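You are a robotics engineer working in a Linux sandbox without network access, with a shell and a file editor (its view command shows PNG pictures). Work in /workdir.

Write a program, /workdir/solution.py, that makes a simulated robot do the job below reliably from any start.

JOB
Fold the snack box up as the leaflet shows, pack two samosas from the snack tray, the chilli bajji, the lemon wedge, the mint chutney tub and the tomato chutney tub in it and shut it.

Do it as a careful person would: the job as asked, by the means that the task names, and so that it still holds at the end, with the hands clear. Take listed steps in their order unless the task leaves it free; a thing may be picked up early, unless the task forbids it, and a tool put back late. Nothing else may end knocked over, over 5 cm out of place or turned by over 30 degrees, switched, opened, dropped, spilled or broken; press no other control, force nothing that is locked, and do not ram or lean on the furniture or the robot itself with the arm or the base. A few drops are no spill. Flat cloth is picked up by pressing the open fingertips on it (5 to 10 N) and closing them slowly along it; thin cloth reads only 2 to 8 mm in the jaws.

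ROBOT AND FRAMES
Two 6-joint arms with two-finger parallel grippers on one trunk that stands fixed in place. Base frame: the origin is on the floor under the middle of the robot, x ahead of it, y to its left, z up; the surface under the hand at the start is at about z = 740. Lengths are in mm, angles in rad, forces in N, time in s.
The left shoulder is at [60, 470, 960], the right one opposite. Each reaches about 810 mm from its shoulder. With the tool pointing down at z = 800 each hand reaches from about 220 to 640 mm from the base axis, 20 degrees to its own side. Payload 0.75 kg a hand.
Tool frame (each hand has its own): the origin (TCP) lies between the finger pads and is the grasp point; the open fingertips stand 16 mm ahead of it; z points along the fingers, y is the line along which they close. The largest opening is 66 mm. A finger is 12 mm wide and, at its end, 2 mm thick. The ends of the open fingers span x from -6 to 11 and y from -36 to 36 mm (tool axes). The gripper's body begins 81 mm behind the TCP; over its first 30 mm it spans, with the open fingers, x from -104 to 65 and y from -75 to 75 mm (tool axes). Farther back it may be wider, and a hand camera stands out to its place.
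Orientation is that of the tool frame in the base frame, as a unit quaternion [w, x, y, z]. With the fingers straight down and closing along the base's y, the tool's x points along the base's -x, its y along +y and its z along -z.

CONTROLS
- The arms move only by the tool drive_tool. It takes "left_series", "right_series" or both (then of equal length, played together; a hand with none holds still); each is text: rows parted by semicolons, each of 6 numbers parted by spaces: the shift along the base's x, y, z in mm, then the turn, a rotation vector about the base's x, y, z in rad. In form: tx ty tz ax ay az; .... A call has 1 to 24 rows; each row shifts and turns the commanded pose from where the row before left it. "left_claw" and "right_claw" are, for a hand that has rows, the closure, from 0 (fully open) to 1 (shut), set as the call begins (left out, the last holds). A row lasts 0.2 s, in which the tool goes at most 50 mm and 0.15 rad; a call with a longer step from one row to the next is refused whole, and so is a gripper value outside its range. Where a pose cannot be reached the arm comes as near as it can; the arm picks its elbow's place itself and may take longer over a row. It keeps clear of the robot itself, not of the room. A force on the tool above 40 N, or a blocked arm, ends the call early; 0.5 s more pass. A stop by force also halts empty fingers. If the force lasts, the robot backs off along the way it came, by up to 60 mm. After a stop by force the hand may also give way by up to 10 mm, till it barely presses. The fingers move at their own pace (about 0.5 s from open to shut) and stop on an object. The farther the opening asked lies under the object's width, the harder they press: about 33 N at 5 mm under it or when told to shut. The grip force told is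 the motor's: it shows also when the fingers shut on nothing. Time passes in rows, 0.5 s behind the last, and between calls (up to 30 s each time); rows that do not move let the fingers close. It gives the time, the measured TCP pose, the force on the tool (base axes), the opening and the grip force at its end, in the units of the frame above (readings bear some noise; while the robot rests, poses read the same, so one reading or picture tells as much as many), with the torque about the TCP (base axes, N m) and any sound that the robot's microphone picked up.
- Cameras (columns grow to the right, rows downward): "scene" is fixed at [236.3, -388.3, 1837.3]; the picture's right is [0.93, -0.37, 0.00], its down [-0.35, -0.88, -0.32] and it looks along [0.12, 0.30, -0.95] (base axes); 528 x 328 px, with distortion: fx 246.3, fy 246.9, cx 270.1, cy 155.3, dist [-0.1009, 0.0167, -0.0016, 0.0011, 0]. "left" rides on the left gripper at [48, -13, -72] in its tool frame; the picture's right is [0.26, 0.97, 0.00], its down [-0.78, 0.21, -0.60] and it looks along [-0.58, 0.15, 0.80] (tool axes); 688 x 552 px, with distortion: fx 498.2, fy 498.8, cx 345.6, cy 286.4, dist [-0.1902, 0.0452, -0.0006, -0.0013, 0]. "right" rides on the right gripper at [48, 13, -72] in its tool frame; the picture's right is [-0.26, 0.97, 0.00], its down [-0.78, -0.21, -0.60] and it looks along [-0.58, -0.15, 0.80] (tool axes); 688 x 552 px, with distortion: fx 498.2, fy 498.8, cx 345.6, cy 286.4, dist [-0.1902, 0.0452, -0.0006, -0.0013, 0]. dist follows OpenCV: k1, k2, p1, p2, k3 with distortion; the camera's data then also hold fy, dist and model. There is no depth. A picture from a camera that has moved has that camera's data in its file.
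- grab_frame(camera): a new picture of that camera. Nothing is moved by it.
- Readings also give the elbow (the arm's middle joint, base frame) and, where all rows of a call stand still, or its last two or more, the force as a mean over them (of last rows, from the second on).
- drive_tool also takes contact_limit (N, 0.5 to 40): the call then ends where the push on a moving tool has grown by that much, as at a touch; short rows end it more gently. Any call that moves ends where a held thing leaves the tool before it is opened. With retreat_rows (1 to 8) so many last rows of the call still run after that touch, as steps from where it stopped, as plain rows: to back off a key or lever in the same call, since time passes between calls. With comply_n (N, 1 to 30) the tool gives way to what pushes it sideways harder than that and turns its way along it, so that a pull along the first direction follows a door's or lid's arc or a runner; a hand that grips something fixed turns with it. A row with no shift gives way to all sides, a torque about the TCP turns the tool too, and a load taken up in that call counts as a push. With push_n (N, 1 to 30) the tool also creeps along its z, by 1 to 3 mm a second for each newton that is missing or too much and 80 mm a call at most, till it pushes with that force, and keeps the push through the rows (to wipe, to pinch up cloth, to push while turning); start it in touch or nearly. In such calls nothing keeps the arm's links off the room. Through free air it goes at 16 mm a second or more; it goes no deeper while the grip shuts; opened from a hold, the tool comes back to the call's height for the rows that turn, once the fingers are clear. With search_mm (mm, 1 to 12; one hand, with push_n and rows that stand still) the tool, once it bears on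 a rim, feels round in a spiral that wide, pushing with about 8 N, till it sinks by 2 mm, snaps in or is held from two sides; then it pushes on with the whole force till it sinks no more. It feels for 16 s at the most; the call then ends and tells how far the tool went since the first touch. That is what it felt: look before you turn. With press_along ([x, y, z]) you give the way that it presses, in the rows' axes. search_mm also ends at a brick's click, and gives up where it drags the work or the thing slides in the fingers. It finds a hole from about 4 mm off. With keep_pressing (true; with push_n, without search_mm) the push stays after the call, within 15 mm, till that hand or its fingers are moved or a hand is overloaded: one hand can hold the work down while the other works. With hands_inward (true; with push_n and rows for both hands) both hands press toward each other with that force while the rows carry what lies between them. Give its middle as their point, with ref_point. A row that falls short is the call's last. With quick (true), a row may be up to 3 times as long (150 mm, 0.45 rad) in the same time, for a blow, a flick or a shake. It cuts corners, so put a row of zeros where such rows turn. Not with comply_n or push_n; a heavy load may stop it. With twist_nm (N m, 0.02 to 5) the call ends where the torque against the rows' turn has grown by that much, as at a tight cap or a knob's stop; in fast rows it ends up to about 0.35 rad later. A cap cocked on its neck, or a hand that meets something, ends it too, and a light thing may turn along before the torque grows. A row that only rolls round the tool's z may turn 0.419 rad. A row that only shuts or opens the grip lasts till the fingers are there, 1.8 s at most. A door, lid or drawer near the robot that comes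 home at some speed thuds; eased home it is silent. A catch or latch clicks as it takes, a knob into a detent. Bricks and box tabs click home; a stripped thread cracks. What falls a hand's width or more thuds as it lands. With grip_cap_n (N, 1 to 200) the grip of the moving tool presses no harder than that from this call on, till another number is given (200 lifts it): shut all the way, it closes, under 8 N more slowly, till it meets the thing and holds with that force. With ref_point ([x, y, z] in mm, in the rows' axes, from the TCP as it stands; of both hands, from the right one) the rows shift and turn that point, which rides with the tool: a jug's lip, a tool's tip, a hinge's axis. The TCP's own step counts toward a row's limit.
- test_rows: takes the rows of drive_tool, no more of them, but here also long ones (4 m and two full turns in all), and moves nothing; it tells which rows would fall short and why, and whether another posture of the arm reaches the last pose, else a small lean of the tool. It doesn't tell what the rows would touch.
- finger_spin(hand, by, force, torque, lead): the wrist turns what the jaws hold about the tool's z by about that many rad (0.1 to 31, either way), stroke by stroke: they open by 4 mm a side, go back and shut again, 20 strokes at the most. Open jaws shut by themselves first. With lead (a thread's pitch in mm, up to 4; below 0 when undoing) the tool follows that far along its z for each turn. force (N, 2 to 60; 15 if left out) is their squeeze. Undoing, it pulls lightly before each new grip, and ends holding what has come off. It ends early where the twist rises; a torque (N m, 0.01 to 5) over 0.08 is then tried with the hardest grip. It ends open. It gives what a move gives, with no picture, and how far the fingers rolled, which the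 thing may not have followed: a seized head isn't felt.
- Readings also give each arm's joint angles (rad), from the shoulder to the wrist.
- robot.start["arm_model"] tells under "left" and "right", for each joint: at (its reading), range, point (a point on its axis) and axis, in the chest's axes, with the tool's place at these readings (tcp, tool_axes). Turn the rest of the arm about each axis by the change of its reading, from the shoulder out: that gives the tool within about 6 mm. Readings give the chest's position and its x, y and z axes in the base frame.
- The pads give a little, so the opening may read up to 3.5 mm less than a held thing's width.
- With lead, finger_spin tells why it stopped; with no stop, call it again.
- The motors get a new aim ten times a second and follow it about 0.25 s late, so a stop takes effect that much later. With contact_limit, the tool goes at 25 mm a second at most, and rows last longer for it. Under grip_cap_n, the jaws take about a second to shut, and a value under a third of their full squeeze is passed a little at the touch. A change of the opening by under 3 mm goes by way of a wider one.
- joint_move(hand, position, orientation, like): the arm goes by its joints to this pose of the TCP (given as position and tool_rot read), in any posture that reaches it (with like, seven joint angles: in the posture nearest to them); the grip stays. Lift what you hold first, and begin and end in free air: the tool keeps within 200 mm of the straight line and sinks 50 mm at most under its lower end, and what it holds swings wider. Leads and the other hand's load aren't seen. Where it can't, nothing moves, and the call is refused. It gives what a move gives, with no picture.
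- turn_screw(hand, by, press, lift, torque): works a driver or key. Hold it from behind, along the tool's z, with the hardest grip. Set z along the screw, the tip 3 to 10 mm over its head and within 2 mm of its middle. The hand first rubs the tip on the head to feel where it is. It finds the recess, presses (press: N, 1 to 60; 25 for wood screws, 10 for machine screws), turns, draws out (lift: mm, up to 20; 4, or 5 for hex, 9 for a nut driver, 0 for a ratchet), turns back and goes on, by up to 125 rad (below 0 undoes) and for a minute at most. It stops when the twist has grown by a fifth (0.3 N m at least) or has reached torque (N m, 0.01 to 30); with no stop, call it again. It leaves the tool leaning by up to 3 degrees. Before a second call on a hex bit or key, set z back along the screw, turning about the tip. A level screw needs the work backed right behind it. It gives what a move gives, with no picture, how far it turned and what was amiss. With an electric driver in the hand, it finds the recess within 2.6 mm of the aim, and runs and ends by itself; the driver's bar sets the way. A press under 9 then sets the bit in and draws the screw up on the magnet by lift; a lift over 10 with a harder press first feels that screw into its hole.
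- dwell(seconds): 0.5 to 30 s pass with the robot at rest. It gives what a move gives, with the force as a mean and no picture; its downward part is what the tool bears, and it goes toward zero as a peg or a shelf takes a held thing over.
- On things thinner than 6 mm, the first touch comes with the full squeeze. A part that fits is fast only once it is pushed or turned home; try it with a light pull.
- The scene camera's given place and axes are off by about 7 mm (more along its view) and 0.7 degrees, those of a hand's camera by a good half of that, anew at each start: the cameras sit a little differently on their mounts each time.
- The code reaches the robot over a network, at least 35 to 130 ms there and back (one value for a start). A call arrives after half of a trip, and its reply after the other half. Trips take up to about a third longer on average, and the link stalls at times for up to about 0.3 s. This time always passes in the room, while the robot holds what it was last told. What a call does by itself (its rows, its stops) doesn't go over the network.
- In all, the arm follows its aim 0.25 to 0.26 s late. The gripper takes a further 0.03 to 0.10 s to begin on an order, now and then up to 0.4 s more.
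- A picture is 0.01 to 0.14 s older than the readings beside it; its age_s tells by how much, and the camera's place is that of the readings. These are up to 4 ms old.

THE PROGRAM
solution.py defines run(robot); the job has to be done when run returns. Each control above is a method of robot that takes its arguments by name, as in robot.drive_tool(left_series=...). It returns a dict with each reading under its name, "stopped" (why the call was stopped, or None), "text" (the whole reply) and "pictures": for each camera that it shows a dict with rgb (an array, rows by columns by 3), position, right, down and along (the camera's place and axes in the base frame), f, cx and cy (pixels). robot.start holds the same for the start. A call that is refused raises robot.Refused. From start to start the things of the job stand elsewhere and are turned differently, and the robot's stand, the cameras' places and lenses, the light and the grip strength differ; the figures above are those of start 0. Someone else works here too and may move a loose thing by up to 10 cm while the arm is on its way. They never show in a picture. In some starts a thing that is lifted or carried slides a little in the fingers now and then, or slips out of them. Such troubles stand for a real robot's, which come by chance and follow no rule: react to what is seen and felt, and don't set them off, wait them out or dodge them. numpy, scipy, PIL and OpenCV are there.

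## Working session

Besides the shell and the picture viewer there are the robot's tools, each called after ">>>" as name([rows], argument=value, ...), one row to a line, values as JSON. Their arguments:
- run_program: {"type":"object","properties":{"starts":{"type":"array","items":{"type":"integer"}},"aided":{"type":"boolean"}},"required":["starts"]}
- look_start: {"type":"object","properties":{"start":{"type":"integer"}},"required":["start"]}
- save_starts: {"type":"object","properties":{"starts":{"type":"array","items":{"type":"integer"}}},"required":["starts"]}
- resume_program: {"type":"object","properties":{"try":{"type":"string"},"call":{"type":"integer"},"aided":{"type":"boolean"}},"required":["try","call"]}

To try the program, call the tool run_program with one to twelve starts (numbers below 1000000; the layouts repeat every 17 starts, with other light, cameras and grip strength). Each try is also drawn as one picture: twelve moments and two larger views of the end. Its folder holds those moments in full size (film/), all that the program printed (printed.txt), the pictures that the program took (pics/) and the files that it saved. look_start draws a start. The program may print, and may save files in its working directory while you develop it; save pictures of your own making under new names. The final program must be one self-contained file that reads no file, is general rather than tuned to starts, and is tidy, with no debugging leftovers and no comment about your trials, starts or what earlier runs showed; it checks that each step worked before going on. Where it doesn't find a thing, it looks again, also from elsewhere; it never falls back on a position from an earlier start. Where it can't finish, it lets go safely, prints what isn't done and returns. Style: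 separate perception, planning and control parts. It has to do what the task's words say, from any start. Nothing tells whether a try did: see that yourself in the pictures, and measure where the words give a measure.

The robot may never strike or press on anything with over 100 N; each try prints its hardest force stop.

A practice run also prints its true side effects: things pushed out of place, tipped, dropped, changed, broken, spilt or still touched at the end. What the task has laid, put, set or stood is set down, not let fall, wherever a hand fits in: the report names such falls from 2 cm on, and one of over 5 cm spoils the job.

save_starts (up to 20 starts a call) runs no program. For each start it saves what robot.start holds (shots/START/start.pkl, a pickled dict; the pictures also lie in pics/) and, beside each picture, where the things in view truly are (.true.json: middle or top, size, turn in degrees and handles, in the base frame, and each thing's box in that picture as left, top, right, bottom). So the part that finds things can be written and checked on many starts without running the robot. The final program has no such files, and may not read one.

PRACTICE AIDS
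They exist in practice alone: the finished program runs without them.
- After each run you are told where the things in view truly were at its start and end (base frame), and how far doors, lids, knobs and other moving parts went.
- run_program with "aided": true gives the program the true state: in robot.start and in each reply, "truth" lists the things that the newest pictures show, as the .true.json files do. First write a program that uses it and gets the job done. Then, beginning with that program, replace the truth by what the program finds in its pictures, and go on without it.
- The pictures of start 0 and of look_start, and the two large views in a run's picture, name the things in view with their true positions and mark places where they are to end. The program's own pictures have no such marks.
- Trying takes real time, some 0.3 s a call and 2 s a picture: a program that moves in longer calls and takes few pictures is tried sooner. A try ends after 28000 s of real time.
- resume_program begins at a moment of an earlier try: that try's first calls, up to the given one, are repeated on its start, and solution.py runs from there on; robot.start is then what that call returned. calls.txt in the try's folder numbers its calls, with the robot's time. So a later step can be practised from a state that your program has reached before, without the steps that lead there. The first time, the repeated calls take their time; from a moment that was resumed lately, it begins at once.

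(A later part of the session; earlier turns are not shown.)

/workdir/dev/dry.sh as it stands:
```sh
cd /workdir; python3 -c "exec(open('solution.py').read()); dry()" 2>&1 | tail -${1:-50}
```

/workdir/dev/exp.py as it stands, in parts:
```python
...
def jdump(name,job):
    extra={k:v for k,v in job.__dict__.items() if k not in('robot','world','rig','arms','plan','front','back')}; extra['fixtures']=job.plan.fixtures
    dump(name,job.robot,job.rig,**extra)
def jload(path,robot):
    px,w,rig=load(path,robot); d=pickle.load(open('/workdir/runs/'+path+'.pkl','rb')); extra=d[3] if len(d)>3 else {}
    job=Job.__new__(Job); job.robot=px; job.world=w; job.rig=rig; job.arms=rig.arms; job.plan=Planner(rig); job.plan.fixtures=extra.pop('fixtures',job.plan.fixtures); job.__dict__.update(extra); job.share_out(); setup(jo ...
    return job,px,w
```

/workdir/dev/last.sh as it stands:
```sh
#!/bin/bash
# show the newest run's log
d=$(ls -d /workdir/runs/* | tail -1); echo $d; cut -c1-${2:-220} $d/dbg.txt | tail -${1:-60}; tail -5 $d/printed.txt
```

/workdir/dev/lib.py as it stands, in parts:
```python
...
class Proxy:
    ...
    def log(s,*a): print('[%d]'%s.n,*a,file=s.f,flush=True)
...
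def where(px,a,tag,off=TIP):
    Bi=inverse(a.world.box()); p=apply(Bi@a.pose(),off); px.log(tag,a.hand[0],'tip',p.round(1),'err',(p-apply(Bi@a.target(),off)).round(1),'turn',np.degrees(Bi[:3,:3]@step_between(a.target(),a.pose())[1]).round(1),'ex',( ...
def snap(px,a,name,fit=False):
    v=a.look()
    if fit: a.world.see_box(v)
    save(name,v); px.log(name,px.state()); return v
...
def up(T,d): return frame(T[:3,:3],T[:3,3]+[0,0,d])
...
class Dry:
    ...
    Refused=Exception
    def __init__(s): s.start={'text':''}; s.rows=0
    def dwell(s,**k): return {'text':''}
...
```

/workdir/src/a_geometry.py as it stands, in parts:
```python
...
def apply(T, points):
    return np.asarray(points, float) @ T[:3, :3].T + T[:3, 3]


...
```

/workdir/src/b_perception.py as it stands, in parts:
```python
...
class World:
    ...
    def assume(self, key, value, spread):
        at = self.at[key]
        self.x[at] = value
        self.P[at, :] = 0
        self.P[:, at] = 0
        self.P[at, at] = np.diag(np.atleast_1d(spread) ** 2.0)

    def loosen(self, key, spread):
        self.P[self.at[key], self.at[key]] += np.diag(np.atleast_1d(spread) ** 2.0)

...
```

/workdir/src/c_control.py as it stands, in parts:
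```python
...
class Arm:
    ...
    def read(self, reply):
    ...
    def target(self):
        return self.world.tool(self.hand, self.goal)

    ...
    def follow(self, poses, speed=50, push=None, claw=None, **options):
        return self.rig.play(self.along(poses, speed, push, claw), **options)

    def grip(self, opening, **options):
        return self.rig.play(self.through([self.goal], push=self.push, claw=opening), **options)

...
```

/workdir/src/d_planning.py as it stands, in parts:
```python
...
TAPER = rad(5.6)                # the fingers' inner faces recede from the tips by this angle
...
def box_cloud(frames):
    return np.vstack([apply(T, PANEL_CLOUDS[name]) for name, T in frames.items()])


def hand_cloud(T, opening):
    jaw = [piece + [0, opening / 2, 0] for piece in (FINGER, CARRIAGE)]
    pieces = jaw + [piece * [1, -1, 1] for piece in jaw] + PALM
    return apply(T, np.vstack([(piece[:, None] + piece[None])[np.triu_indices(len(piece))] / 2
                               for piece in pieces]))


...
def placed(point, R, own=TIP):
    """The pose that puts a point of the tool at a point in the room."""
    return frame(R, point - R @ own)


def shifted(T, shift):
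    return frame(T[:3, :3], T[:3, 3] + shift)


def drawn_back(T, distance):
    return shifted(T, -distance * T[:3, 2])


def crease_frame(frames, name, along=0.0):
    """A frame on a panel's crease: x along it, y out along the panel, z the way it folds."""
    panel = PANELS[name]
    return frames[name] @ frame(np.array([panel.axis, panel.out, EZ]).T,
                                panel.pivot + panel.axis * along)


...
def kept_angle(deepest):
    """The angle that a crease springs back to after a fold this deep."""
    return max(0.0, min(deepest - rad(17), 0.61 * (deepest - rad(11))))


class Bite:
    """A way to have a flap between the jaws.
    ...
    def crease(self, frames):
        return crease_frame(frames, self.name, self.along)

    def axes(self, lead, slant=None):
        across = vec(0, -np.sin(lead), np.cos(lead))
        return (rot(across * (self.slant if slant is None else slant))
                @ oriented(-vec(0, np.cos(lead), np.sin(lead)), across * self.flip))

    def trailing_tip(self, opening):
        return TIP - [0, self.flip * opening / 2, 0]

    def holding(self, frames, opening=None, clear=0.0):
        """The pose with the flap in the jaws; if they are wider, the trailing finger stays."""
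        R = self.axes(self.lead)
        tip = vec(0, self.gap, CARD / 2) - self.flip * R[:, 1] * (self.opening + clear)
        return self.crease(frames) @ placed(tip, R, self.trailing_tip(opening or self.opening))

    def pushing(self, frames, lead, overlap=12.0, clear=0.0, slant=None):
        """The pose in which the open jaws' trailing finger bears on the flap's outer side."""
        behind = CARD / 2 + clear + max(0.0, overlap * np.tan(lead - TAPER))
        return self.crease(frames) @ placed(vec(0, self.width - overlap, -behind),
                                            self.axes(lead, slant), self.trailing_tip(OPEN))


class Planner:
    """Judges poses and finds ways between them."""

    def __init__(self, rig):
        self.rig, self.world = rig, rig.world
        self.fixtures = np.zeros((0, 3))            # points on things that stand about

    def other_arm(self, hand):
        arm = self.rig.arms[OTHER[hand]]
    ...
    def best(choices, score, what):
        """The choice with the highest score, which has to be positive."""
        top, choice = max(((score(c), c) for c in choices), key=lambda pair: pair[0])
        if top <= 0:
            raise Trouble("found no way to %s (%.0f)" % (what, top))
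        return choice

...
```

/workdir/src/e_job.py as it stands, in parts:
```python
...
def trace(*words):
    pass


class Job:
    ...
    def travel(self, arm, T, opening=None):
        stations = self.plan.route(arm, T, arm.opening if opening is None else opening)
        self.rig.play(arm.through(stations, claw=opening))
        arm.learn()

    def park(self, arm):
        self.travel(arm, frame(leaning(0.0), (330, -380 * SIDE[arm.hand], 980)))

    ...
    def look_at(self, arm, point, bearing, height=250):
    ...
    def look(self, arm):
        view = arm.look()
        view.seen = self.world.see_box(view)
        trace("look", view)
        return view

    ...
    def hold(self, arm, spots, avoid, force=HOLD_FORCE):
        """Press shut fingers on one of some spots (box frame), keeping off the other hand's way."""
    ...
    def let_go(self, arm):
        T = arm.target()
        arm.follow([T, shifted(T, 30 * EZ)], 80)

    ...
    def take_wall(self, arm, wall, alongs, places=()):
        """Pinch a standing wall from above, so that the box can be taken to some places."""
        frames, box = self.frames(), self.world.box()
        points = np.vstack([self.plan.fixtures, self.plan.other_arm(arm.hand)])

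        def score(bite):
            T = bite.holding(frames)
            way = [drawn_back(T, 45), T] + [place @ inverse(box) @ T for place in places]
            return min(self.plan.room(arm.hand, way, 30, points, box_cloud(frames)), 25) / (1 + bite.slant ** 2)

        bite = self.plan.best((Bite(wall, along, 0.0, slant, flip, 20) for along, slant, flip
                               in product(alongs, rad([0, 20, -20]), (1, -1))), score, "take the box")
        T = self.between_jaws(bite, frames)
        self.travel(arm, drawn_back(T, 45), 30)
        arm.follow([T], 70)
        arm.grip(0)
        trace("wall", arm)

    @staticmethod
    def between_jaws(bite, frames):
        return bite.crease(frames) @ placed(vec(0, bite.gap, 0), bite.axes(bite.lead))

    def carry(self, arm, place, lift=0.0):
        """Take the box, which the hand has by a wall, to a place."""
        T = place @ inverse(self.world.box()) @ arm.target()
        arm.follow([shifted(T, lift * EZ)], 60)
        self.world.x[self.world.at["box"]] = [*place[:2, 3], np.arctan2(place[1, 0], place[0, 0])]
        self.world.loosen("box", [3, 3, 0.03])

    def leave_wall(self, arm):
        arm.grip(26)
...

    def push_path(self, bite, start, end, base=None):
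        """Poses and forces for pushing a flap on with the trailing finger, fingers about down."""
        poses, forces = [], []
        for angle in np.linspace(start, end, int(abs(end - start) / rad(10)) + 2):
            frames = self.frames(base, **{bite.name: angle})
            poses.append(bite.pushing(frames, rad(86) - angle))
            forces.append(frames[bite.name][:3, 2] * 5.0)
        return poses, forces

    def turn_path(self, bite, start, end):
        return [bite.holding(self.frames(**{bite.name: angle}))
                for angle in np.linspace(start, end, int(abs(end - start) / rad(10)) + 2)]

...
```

```bash
cd /workdir; python3 - <<'E'
s=open('src/d_planning.py').read()
a=s.index('    def pushing('); b=s.index('class Planner')
s=s[:a]+'''    def pushing(self, frames, lead, overlap, clear=0.0):
        """The pose in which the open jaws' trailing finger bears on the flap from outside."""
        slope = max(0.0, lead - TAPER)
        R = self.axes(lead)
        tip = vec(0, self.width - overlap * np.cos(slope), -CARD / 2 - overlap * np.sin(slope))
        return self.crease(frames) @ placed(tip - self.flip * R[:, 1] * clear, R,
                                            self.trailing_tip(OPEN))


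'''+s[b:]
s=s.replace('''    return max(0.0, min(deepest - rad(17), 0.61 * (deepest - rad(11))))
''','''    return max(0.0, min(deepest - rad(17), 0.58 * (deepest - rad(10))))


def crease_moment(angle, kept):
    """The moment, in N mm, that a long crease takes on the way up from where it rests."""
    most = np.interp(angle, rad([17, 36, 60, 90]), [520, 380, 240, 170])
    return most * np.clip((angle - kept) / (rad(17) + 0.55 * kept), 0, 1)
''')
open('src/d_planning.py','w').write(s)
s=open('src/e_job.py').read()
a=s.index('    def push_path'); b=s.index('    def turn_path')
s=s[:a]+'''    def push_path(self, bite, start, end, kept, clear=0.0):
        """Poses and forces for pushing a flap on with the trailing finger, fingers about down."""
        poses, forces = [], []
        for angle in np.linspace(start, end, int(abs(end - start) / rad(8)) + 2):
            frames = self.frames(**{bite.name: angle})
            lean, overlap, grab = (np.interp(angle, rad([20, 50, 85]), values) for values in
                                   (rad([12, 10, 4]), (7.5, 9, 13), (4, 3, 0)))
            poses.append(bite.pushing(frames, np.pi / 2 - angle - lean, overlap, clear))
            forces.append(bite.crease(frames)[:3, :3]
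                          @ [0, -grab, crease_moment(angle, kept) / (bite.width - 5)])
        return poses, forces

    def choose_push(self, name, arms, alongs, deepest):
        """The arm and the way to push a flap over from where it rests."""
        angle, card = self.world.angle(name), box_cloud(self.world.frames())

        def score(choice):
            arm, bite = choice
            poses = self.push_path(bite, angle, deepest, angle)[0]
            room = self.plan.room(arm.hand, [shifted(poses[0], 35 * EZ)] + poses[::4], OPEN,
                                  self.plan.fixtures, card)
            return min(room, 20) / (1 + bite.slant ** 2)

        return self.plan.best(((arm, Bite(name, along, 0.0, slant, flip)) for arm, along, slant, flip in
                               product(arms, alongs, rad([0, 18, -18, 32, -32]), (1, -1))),
                              score, "push the " + name)

'''+s[b:]
open('src/e_job.py','w').write(s)
E
cat > solution.py <<'E'
exec(open('/workdir/dev/exp.py').read())
def run(robot):
    job,px,w=jload('024_start8/near',robot); L,R=job.arms['left'],job.arms['right']
    for n in('front ear+','back ear+'): w.assume(n,rad(-6),rad(2))
    job.park(R)
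    arm,bite=job.choose_push('side-',[L,R],[45,-45],rad(130)); px.log(arm.hand,bite.__dict__); H=job.arms[OTHER[arm.hand]]; a0=w.angle('side-')
    poses,forces=job.push_path(bite,a0,rad(132),a0); out=job.push_path(bite,a0,rad(132),a0,6)[0][0]
    sg=np.sign(bite.along*PANELS['side-'].axis[0])
    job.hold(H,[(-sg*30,0),(-sg*45,10),(-sg*60,20)],np.vstack([hand_cloud(T,66) for T in poses[::3]]))
    job.travel(arm,up(out,35),66); arm.follow([out],50); where(px,arm,'in'); snap(px,arm,'a0'); kept=a0
    for k,(end,dw) in enumerate([(132,0),(132,0),(132,0),(132,5),(132,15),(132,30),(132,60)]):
        poses,forces=job.push_path(bite,a0 if k==0 else rad(55),rad(end),kept); kept=rad(70)
        arm.follow(poses,30,push=forces); px.log(px.last['t']); where(px,arm,'end'); snap(px,arm,'p%d'%k)
        while dw>0: px.dwell(seconds=min(dw,30)); dw-=30
        poses,forces=job.push_path(bite,rad(end),rad(55),kept); arm.follow(poses,40,push=[f*u for f,u in zip(forces,np.linspace(1,0,len(forces)))],claw=66); px.log(px.last['t']); snap(px,arm,'q%d'%k)
    arm.follow([up(arm.target(),60)],80); w.assume('side-',rad(83),rad(6)); w.loosen('box',[2,2,.01]); job.let_go(H); job.park(R); job.look_at(L,apply(w.box(),[0,0,0]),rad(-90)); jdump('far',job)
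E
time dev/dry.sh | cut -c1-190 | head -12
```

```text
Traceback (most recent call last):
  File "<string>", line 1, in <module>
    exec(open('solution.py').read()); dry()
                                      ~~~^^
  File "<string>", line 90, in dry
  File "<string>", line 13, in run
KeyError: 't'
line 5 r rows 15 q [ 0.32 -0.2   2.06 -0.03  1.25  0.3 ] body 114 low 164   
left {'name': 'side-', 'along': -45, 'lead': 0.0, 'slant': np.float64(0.5585053606381855), 'flip': 1, 'width': np.float64(48.30000000000001), 'gap': 8.0, 'opening': np.float64(-1.03259086029
line 9 r rows 22 q [ 0.88  0.75  1.47  0.55  0.59 -2.21] body 75 low 27   
line 9 r rows 8 q [ 0.88  0.8   1.46  0.59  0.55 -2.26] body 74 low 2   
line 10 l rows 14 q [0.53 0.94 1.06 0.66 1.06 1.81] body 149 low 37   
real	0m1.260s
user	0m1.342s
sys	0m0.070s
```

```bash
cd /workdir; sed -i "s/s.start={'text':''}/s.start={'text':'','t':0}/" dev/lib.py; dev/dry.sh | grep '<<'
```

```text
(no output)
```

>>> resume_program(try="024_start8", call=81, aided=true)

```text
start 8: the program ran to its end; ended at 367 s after 47 calls; force stops 0; side effects: none; picture: runs/025_start8/film.png
truly, at the start (base frame, mm): snack box middle [422.0, 31.0, 741.0], turned 177.0 degrees; samosa middle [569.0, 425.0, 762.0], turned 92.0 degrees; snack box inside top [422.0, 29.0, 743.0], turned 177.0 degrees; samosa middle [505.0, 446.0, 762.0], turned 152.0 degrees; chilli bajji middle [412.0, 405.0, 756.0], turned -178.0 degrees; lemon wedge middle [405.0, 462.0, 755.0], turned -168.0 degrees; mint chutney tub middle [642.0, -427.0, 755.0], turned 151.0 degrees; tomato chutney tub middle [315.0, -388.0, 755.0], turned 179.0 degrees; snack box right back ear middle [295.0, -83.0, 741.0], turned to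 0.0 degrees (shut 90.0, open 0.0); snack box back wall middle [415.0, -90.0, 741.0], turned to -0.0 degrees (shut 90.0, open 0.0); snack box right lid wing middle [298.0, -203.0, 741.0], turned to 0.0 degrees (shut 90.0, open 0.0); snack box lid middle [409.0, -205.0, 741.0], turned to 0.0 degrees (shut 90.0, open 0.0); snack box right side middle [301.0, 37.0, 741.0], turned to 0.0 degrees (shut 90.0, open 0.0); snack box left back ear middle [536.0, -96.0, 741.0], turned to 0.0 degrees (shut 90.0, open 0.0); snack box left lid wing middle [520.0, -214.0, 741.0], turned to 0.0 degrees (shut 90.0, open 0.0); snack box left side middle [542.0, 24.0, 741.0], turned to 0.0 degrees (shut 90.0, open 0.0)
truly, at the end (base frame, mm): snack box middle [385.0, 30.0, 741.0], turned 178.0 degrees; samosa middle [569.0, 425.0, 762.0], turned 92.0 degrees; snack box inside top [385.0, 29.0, 743.0], turned 178.0 degrees; samosa middle [505.0, 446.0, 762.0], turned 152.0 degrees; chilli bajji middle [412.0, 405.0, 756.0], turned -178.0 degrees; lemon wedge middle [405.0, 462.0, 755.0], turned -168.0 degrees; mint chutney tub middle [642.0, -427.0, 755.0], turned 151.0 degrees; tomato chutney tub middle [315.0, -388.0, 755.0], turned 179.0 degrees; snack box front wall middle [389.0, 151.0, 742.0], turned to 0.0 degrees (shut 90.0, open 0.0); snack box right front ear middle [287.0, 155.0, 765.0], turned to -6.1 degrees (shut 90.0, open 0.0); snack box wall top middle [389.0, 179.0, 742.0], turned to -0.0 degrees (shut 90.0, open 0.0); snack box left front ear middle [490.0, 150.0, 765.0], turned to -0.6 degrees (shut 90.0, open 0.0); snack box right side middle [286.0, 33.0, 766.0], turned to 84.0 degrees (shut 90.0, open 0.0); snack box inner wall middle [390.0, 205.0, 742.0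], turned to -0.0 degrees (shut 90.0, open 0.0); snack box left side middle [486.0, 28.0, 765.0], turned to 80.0 degrees (shut 90.0, open 0.0); snack box lid flap middle [376.0, -317.0, 742.0], turned to 0.5 degrees (shut 90.0, open 0.0)
truly, parts that move: snack box right back ear turns from 90 (shut) to 0 (open) degrees: 0 at the start, -16.6 to 0 on the way, -6.1 at the end; snack box back wall turns from 90 (shut) to 0 (open) degrees: -0 at the start, -0 to 1.9 on the way, 0 at the end; snack box right lid wing turns from 90 (shut) to 0 (open) degrees: 0 at the start, 0 to 0 on the way, 0 at the end; snack box lid turns from 90 (shut) to 0 (open) degrees: 0 at the start, 0 to 1.2 on the way, -0 at the end; snack box right side turns from 90 (shut) to 0 (open) degrees: 0 at the start, 0 to 143 on the way, 84 at the end; snack box left back ear turns from 90 (shut) to 0 (open) degrees: 0 at the start, -0.6 to 0.2 on the way, -0.6 at the end; snack box left lid wing turns from 90 (shut) to 0 (open) degrees: 0 at the start, 0 to 1.3 on the way, 1.1 at the end; snack box left side turns from 90 (shut) to 0 (open) degrees: 0 at the start, 0 to 134.4 on the way, 80 at the end
```

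```bash
cd /workdir; dev/last.sh 60 190 | sed 's/Rbackear=[-0-9.]*//; s/Rfrontear=[-0-9.]*//'
```

```text
/workdir/runs/025_start8
[82] left {'name': 'side-', 'along': -45, 'lead': 0.0, 'slant': np.float64(0.5585053606381855), 'flip': 1, 'width': np.float64(48.30000000000001), 'gap': 8.0, 'opening': np.float64(-1.032590
[85] hold r tip [-31.3   0.6   2.8] err [-1.3  0.6 -1.1] turn [-0.5  0.5  0.3] ex [  0.4   0.2 -17.5] w 0.0 sq 25.9
[87] in l tip [  43.8 -113.8   11.3] err [-1.2  1.  -0.2] turn [ 0.2  0.2 -0.1] ex [ 0.1 -0.4 -0.8] w 65.7 sq 0.0
[88] a0 box [388.0, 30.0, 741.0] 178.0 tilt 0 | Lside=14.2 Lfrontear=0.8 Rside=84.1  front=0.4 Lbackear=0.2
[89] 201.5
[89] end l tip [ 44.9 -41.4  35.5] err [-0.1 -0.3  4.6] turn [-0.1  0.3 -0.3] ex [-2.9  0.4 -7.8] w 66.0 sq 1.3
[90] p0 box [386.0, 30.0, 741.0] 178.0 tilt 0 | Lside=129.5 Lfrontear=0.4 back=0.2 Rside=84.1 Lbackear=0.2 
[91] 203.7
[92] q0 box [386.0, 30.0, 741.0] 178.0 tilt 0 | Lside=65.2 Lfrontear=0.4 back=0.2 Rside=84.1  Lbackear=0.2
[93] 206.6
[93] end l tip [ 47.  -43.4  31.2] err [ 2.  -2.3  0.2] turn [-0.3  0.3  0.4] ex [ 0.6  4.3 -3.8] w 65.9 sq 1.0
[94] p1 box [386.0, 30.0, 741.0] 178.0 tilt 0 | Lfrontear=0.2 Lside=131.2 back=0.2 Rside=84.1 
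[95] 208.8
[96] q1 box [386.0, 30.0, 741.0] 178.0 tilt 0 | Lside=69.2 back=0.2 Rside=84.1 
[97] 211.6
[97] end l tip [ 46.7 -43.   31.1] err [ 1.7 -1.8  0.1] turn [-0.2  0.1  0.2] ex [-0.1  3.6 -3. ] w 66.2 sq 1.3
[98] p2 box [386.0, 30.0, 741.0] 178.0 tilt 0 | Lside=132.4 back=0.2 Rside=84.1 
[99] 213.8
[100] q2 box [386.0, 30.0, 741.0] 178.0 tilt 0 | Lside=71.8 back=0.2 Rside=84.1 
[101] 216.7
[101] end l tip [ 46.6 -42.   30.6] err [ 1.6 -0.9 -0.4] turn [-0.2  0.2 -0.2] ex [-0.1  3.3 -3.7] w 66.2 sq 1.2
[102] p3 box [386.0, 30.0, 741.0] 178.0 tilt 0 | Lside=134.0 back=0.2 Rside=84.1 Lbackear=-0.2 
[104] 224.4
[105] q3 box [386.0, 30.0, 741.0] 178.0 tilt 0 | Lside=78.9 back=0.2 Rside=84.1  Lbackear=-0.2
[106] 227.2
[106] end l tip [ 46.1 -41.2  30.6] err [ 1.1 -0.1 -0.4] turn [-0.1  0.3 -0. ] ex [ 0.4  3.5 -3.8] w 65.9 sq 1.2
[107] p4 box [386.0, 30.0, 741.0] 178.0 tilt 0 | Lfrontear=-0.2 Lside=134.3 back=0.2 Rside=84.1 Lbackear=-0.3 
[109] 245.0
[110] q4 box [385.0, 30.0, 741.0] 178.0 tilt 0 | Lside=79.9 Lfrontear=-0.3 back=0.2 Rside=84.1  Lbackear=-0.3
[111] 247.8
[111] end l tip [ 46.6 -40.9  31.1] err [1.6 0.3 0.1] turn [-0.1  0.4 -0.1] ex [-0.3  2.8 -5.3] w 66.1 sq 1.3
[112] p5 box [385.0, 30.0, 741.0] 178.0 tilt 0 | Lfrontear=-0.3 Lside=134.3 back=0.2 Rside=84.1 Lbackear=-0.3 
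[114] 280.6
[115] q5 box [385.0, 30.0, 741.0] 178.0 tilt 0 | Lside=80.0 Lfrontear=-0.6 back=0.2 Rside=84.0  Lbackear=-0.6
[116] 283.4
[116] end l tip [ 46.  -40.8  30.2] err [ 1.   0.3 -0.7] turn [-0.1  0.3 -0. ] ex [ 0.8  3.8 -3.4] w 66.2 sq 1.3
[117] p6 box [385.0, 30.0, 741.0] 178.0 tilt 0 | Lfrontear=-0.6 Lside=134.4 back=0.2 Rside=84.0 Lbackear=-0.6 
[120] 347.0
[121] q6 box [384.0, 30.0, 741.0] 179.0 tilt 0 | Lside=80.0 Lfrontear=-0.6 back=0.2 Rside=84.0  Lbackear=-0.6
[128] look left 128 [118 117] err [ 0.4 -2.1] 0.5 | side+=82.3 frontear+=-6.5 backear+=-5.7 side-=77.7 | box [385.0, 30.0, 741.0] 178.0 tilt 0 |  Lfrontear=-0.6 Rside=84.0 Lsid
[128] checkpoint far
```

```bash
cd /workdir; python3 - <<'E'
s=open('src/d_planning.py').read()
s=s.replace('''    """The angle that a crease springs back to after a fold this deep."""
    return max(0.0, min(deepest - rad(17), 0.58 * (deepest - rad(10))))''','''    """The angle that a crease springs back to after a fold this deep was held a while."""
    return max(0.0, min(deepest - rad(17), 0.63 * deepest - rad(5)))''')
s=s.replace('''    def pushing(''','''    def pinching(self, frames):
        """The pose with the flap between the shut jaws."""
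        return self.crease(frames) @ placed(vec(0, self.gap, 0), self.axes(0.0))

    def pushing(''')
open('src/d_planning.py','w').write(s)
s=open('src/e_job.py').read()
s=s.replace('''    @staticmethod
    def between_jaws(bite, frames):
        return bite.crease(frames) @ placed(vec(0, bite.gap, 0), bite.axes(bite.lead))

''','').replace("self.between_jaws(bite, frames)","bite.pinching(frames)").replace("            T = bite.holding(frames)\n","            T = bite.pinching(frames)\n")
s+='''
    def twist_path(self, bite, start, end):
        return [bite.pinching(self.frames(**{bite.name: angle}))
                for angle in np.linspace(start, end, int(abs(end - start) / rad(15)) + 2)]

    def choose_twist(self, arm, ear, deepest):
        """How to pinch an ear from above so that the hand can turn it all the way in."""
        upward = np.sign(crease_frame(self.frames(), ear)[2, 0])

        def score(bite):
            poses = self.twist_path(bite, self.world.angle(ear), deepest)
            room = self.plan.room(arm.hand, [drawn_back(poses[0], 35)] + poses, 0, self.plan.fixtures)
            return min(room, 30) / (1 + 3 * np.cos(bite.slant) ** 2)

        return self.plan.best((Bite(ear, 6 * upward, 0.0, -slant * upward, flip, 33) for slant, flip
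                               in product(rad([90, 78, 102]), (1, -1))), score, "turn the " + ear)

    def twist(self, arm, bite, deepest):
        ear = bite.name
        poses = self.twist_path(bite, self.world.angle(ear), deepest)
        self.travel(arm, drawn_back(poses[0], 35), 24)
        arm.follow(poses[:1], 70)
        arm.grip(0)
        arm.follow(poses, 120)
        trace("turned", arm)
        trace("look", arm.look())
        self.robot.dwell(seconds=7)
        kept = kept_angle(deepest)
        arm.follow(self.twist_path(bite, deepest, kept), 120)
        arm.grip(24)
        arm.follow([drawn_back(arm.target(), 35)], 90)
        self.world.assume(ear, kept, rad(6))
'''
open('src/e_job.py','w').write(s)
E
cat > solution.py <<'E'
exec(open('/workdir/dev/exp.py').read())
def run(robot):
    job,px,w=jload('025_start8/far',robot); L,R=job.arms['left'],job.arms['right']; D=rad(145)
    ears=['front ear+','front ear-']; bites=[job.choose_twist(L,e,D) for e in ears]
    job.hold(R,[(-40,0),(-65,0)],np.vstack([hand_cloud(T,24) for b in bites for T in job.twist_path(b,0,D)]))
    for b in bites:
        job.twist(L,b,D); job.look(L)
    job.look_at(L,apply(w.box(),[110,0,20]),rad(-90),200); jdump('ears',job)
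E
dev/dry.sh | cut -c1-150
```

```text
Traceback (most recent call last):
  File "<string>", line 1, in <module>
    exec(open('solution.py').read()); dry()
                                      ~~~^^
  File "<string>", line 90, in dry
  File "<string>", line 7, in run
  File "/workdir/src/e_job.py", line 216, in twist
    trace("look", arm.look())
                  ~~~~~~~~^^
  File "/workdir/src/c_control.py", line 139, in look
    picture = self.rig.robot.grab_frame(camera=self.hand)["pictures"][self.hand]
              ~~~~~~~~~~~~~~~~~~~~~~~~~^^^^^^^^^^^^^^^^^^
  File "<string>", line 28, in f
AttributeError: 'Dry' object has no attribute 'grab_frame'
line 5 r rows 10 q [0.88 0.73 1.42 0.21 0.76 1.24] body 125 low 28   
line 5 r rows 8 q [0.88 0.78 1.42 0.22 0.71 1.22] body 125 low 3   
line 7 l rows 30 q [ 1.03  0.27  2.09 -0.16  0.65  2.79] body 33 low 64   
line 7 l rows 2 q [ 1.02  0.37  2.09 -0.19  0.55  2.81] body 18 low 29   
line 7 l rows 0 q [ 1.02  0.37  2.09 -0.19  0.55  2.81] body 18 low 30   
line 7 l rows 22 q [ 1.06  0.52  1.79 -0.16  0.71  0.17] body 18 low 30   
```

```bash
cd /workdir; ls; ls src dev runs; wc -l src/*.py dev/*; cat solution.py
```

```text
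dev
pics
runs
shots
solution.py
src
start0
v
dev:
__pycache__
armerr.pkl
c1.py
c2.py
cam.py
dry.sh
e1.py
e2.py
exp.py
f1.py
f2.py
f3.py
g1.py
id1.py
id2.py
id3.py
id4.py
kin.py
last.sh
lib.py
mounts.pkl
o1.py
piv.py
r1.py
sh.py
t1.py
top.py

runs:
002_start1
003_start1
004_start1
004_start9
005_start1
005_start11
006_start1
007_start8
008_start8
009_start8
010_start8
011_start8
012_start4
012_start8
013_start8
014_start8
015_start8
016_start8
017_start8
018_start8
019_start8
020_start8
021_start8
022_start8
023_start8
024_start8
025_start8

src:
a_geometry.py
b_perception.py
c_control.py
d_planning.py
e_job.py
    311 src/a_geometry.py
    379 src/b_perception.py
    180 src/c_control.py
    205 src/d_planning.py
    222 src/e_job.py
      0 dev/__pycache__
     37 dev/armerr.pkl
     14 dev/c1.py
      6 dev/c2.py
     28 dev/cam.py
      1 dev/dry.sh
     25 dev/e1.py
     24 dev/e2.py
     24 dev/exp.py
     17 dev/f1.py
     12 dev/f2.py
     63 dev/f3.py
     10 dev/g1.py
     14 dev/id1.py
     21 dev/id2.py
     23 dev/id3.py
     10 dev/id4.py
     40 dev/kin.py
      3 dev/last.sh
     90 dev/lib.py
     44 dev/mounts.pkl
     65 dev/o1.py
     20 dev/piv.py
     16 dev/r1.py
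     12 dev/sh.py
     14 dev/t1.py
     16 dev/top.py
   1946 total
exec(open('/workdir/dev/exp.py').read())
def run(robot):
    job,px,w=jload('025_start8/far',robot); L,R=job.arms['left'],job.arms['right']; D=rad(145)
    ears=['front ear+','front ear-']; bites=[job.choose_twist(L,e,D) for e in ears]
    job.hold(R,[(-40,0),(-65,0)],np.vstack([hand_cloud(T,24) for b in bites for T in job.twist_path(b,0,D)]))
    for b in bites:
        job.twist(L,b,D); job.look(L)
    job.look_at(L,apply(w.box(),[110,0,20]),rad(-90),200); jdump('ears',job)wc: dev/__pycache__: Is a directory
```

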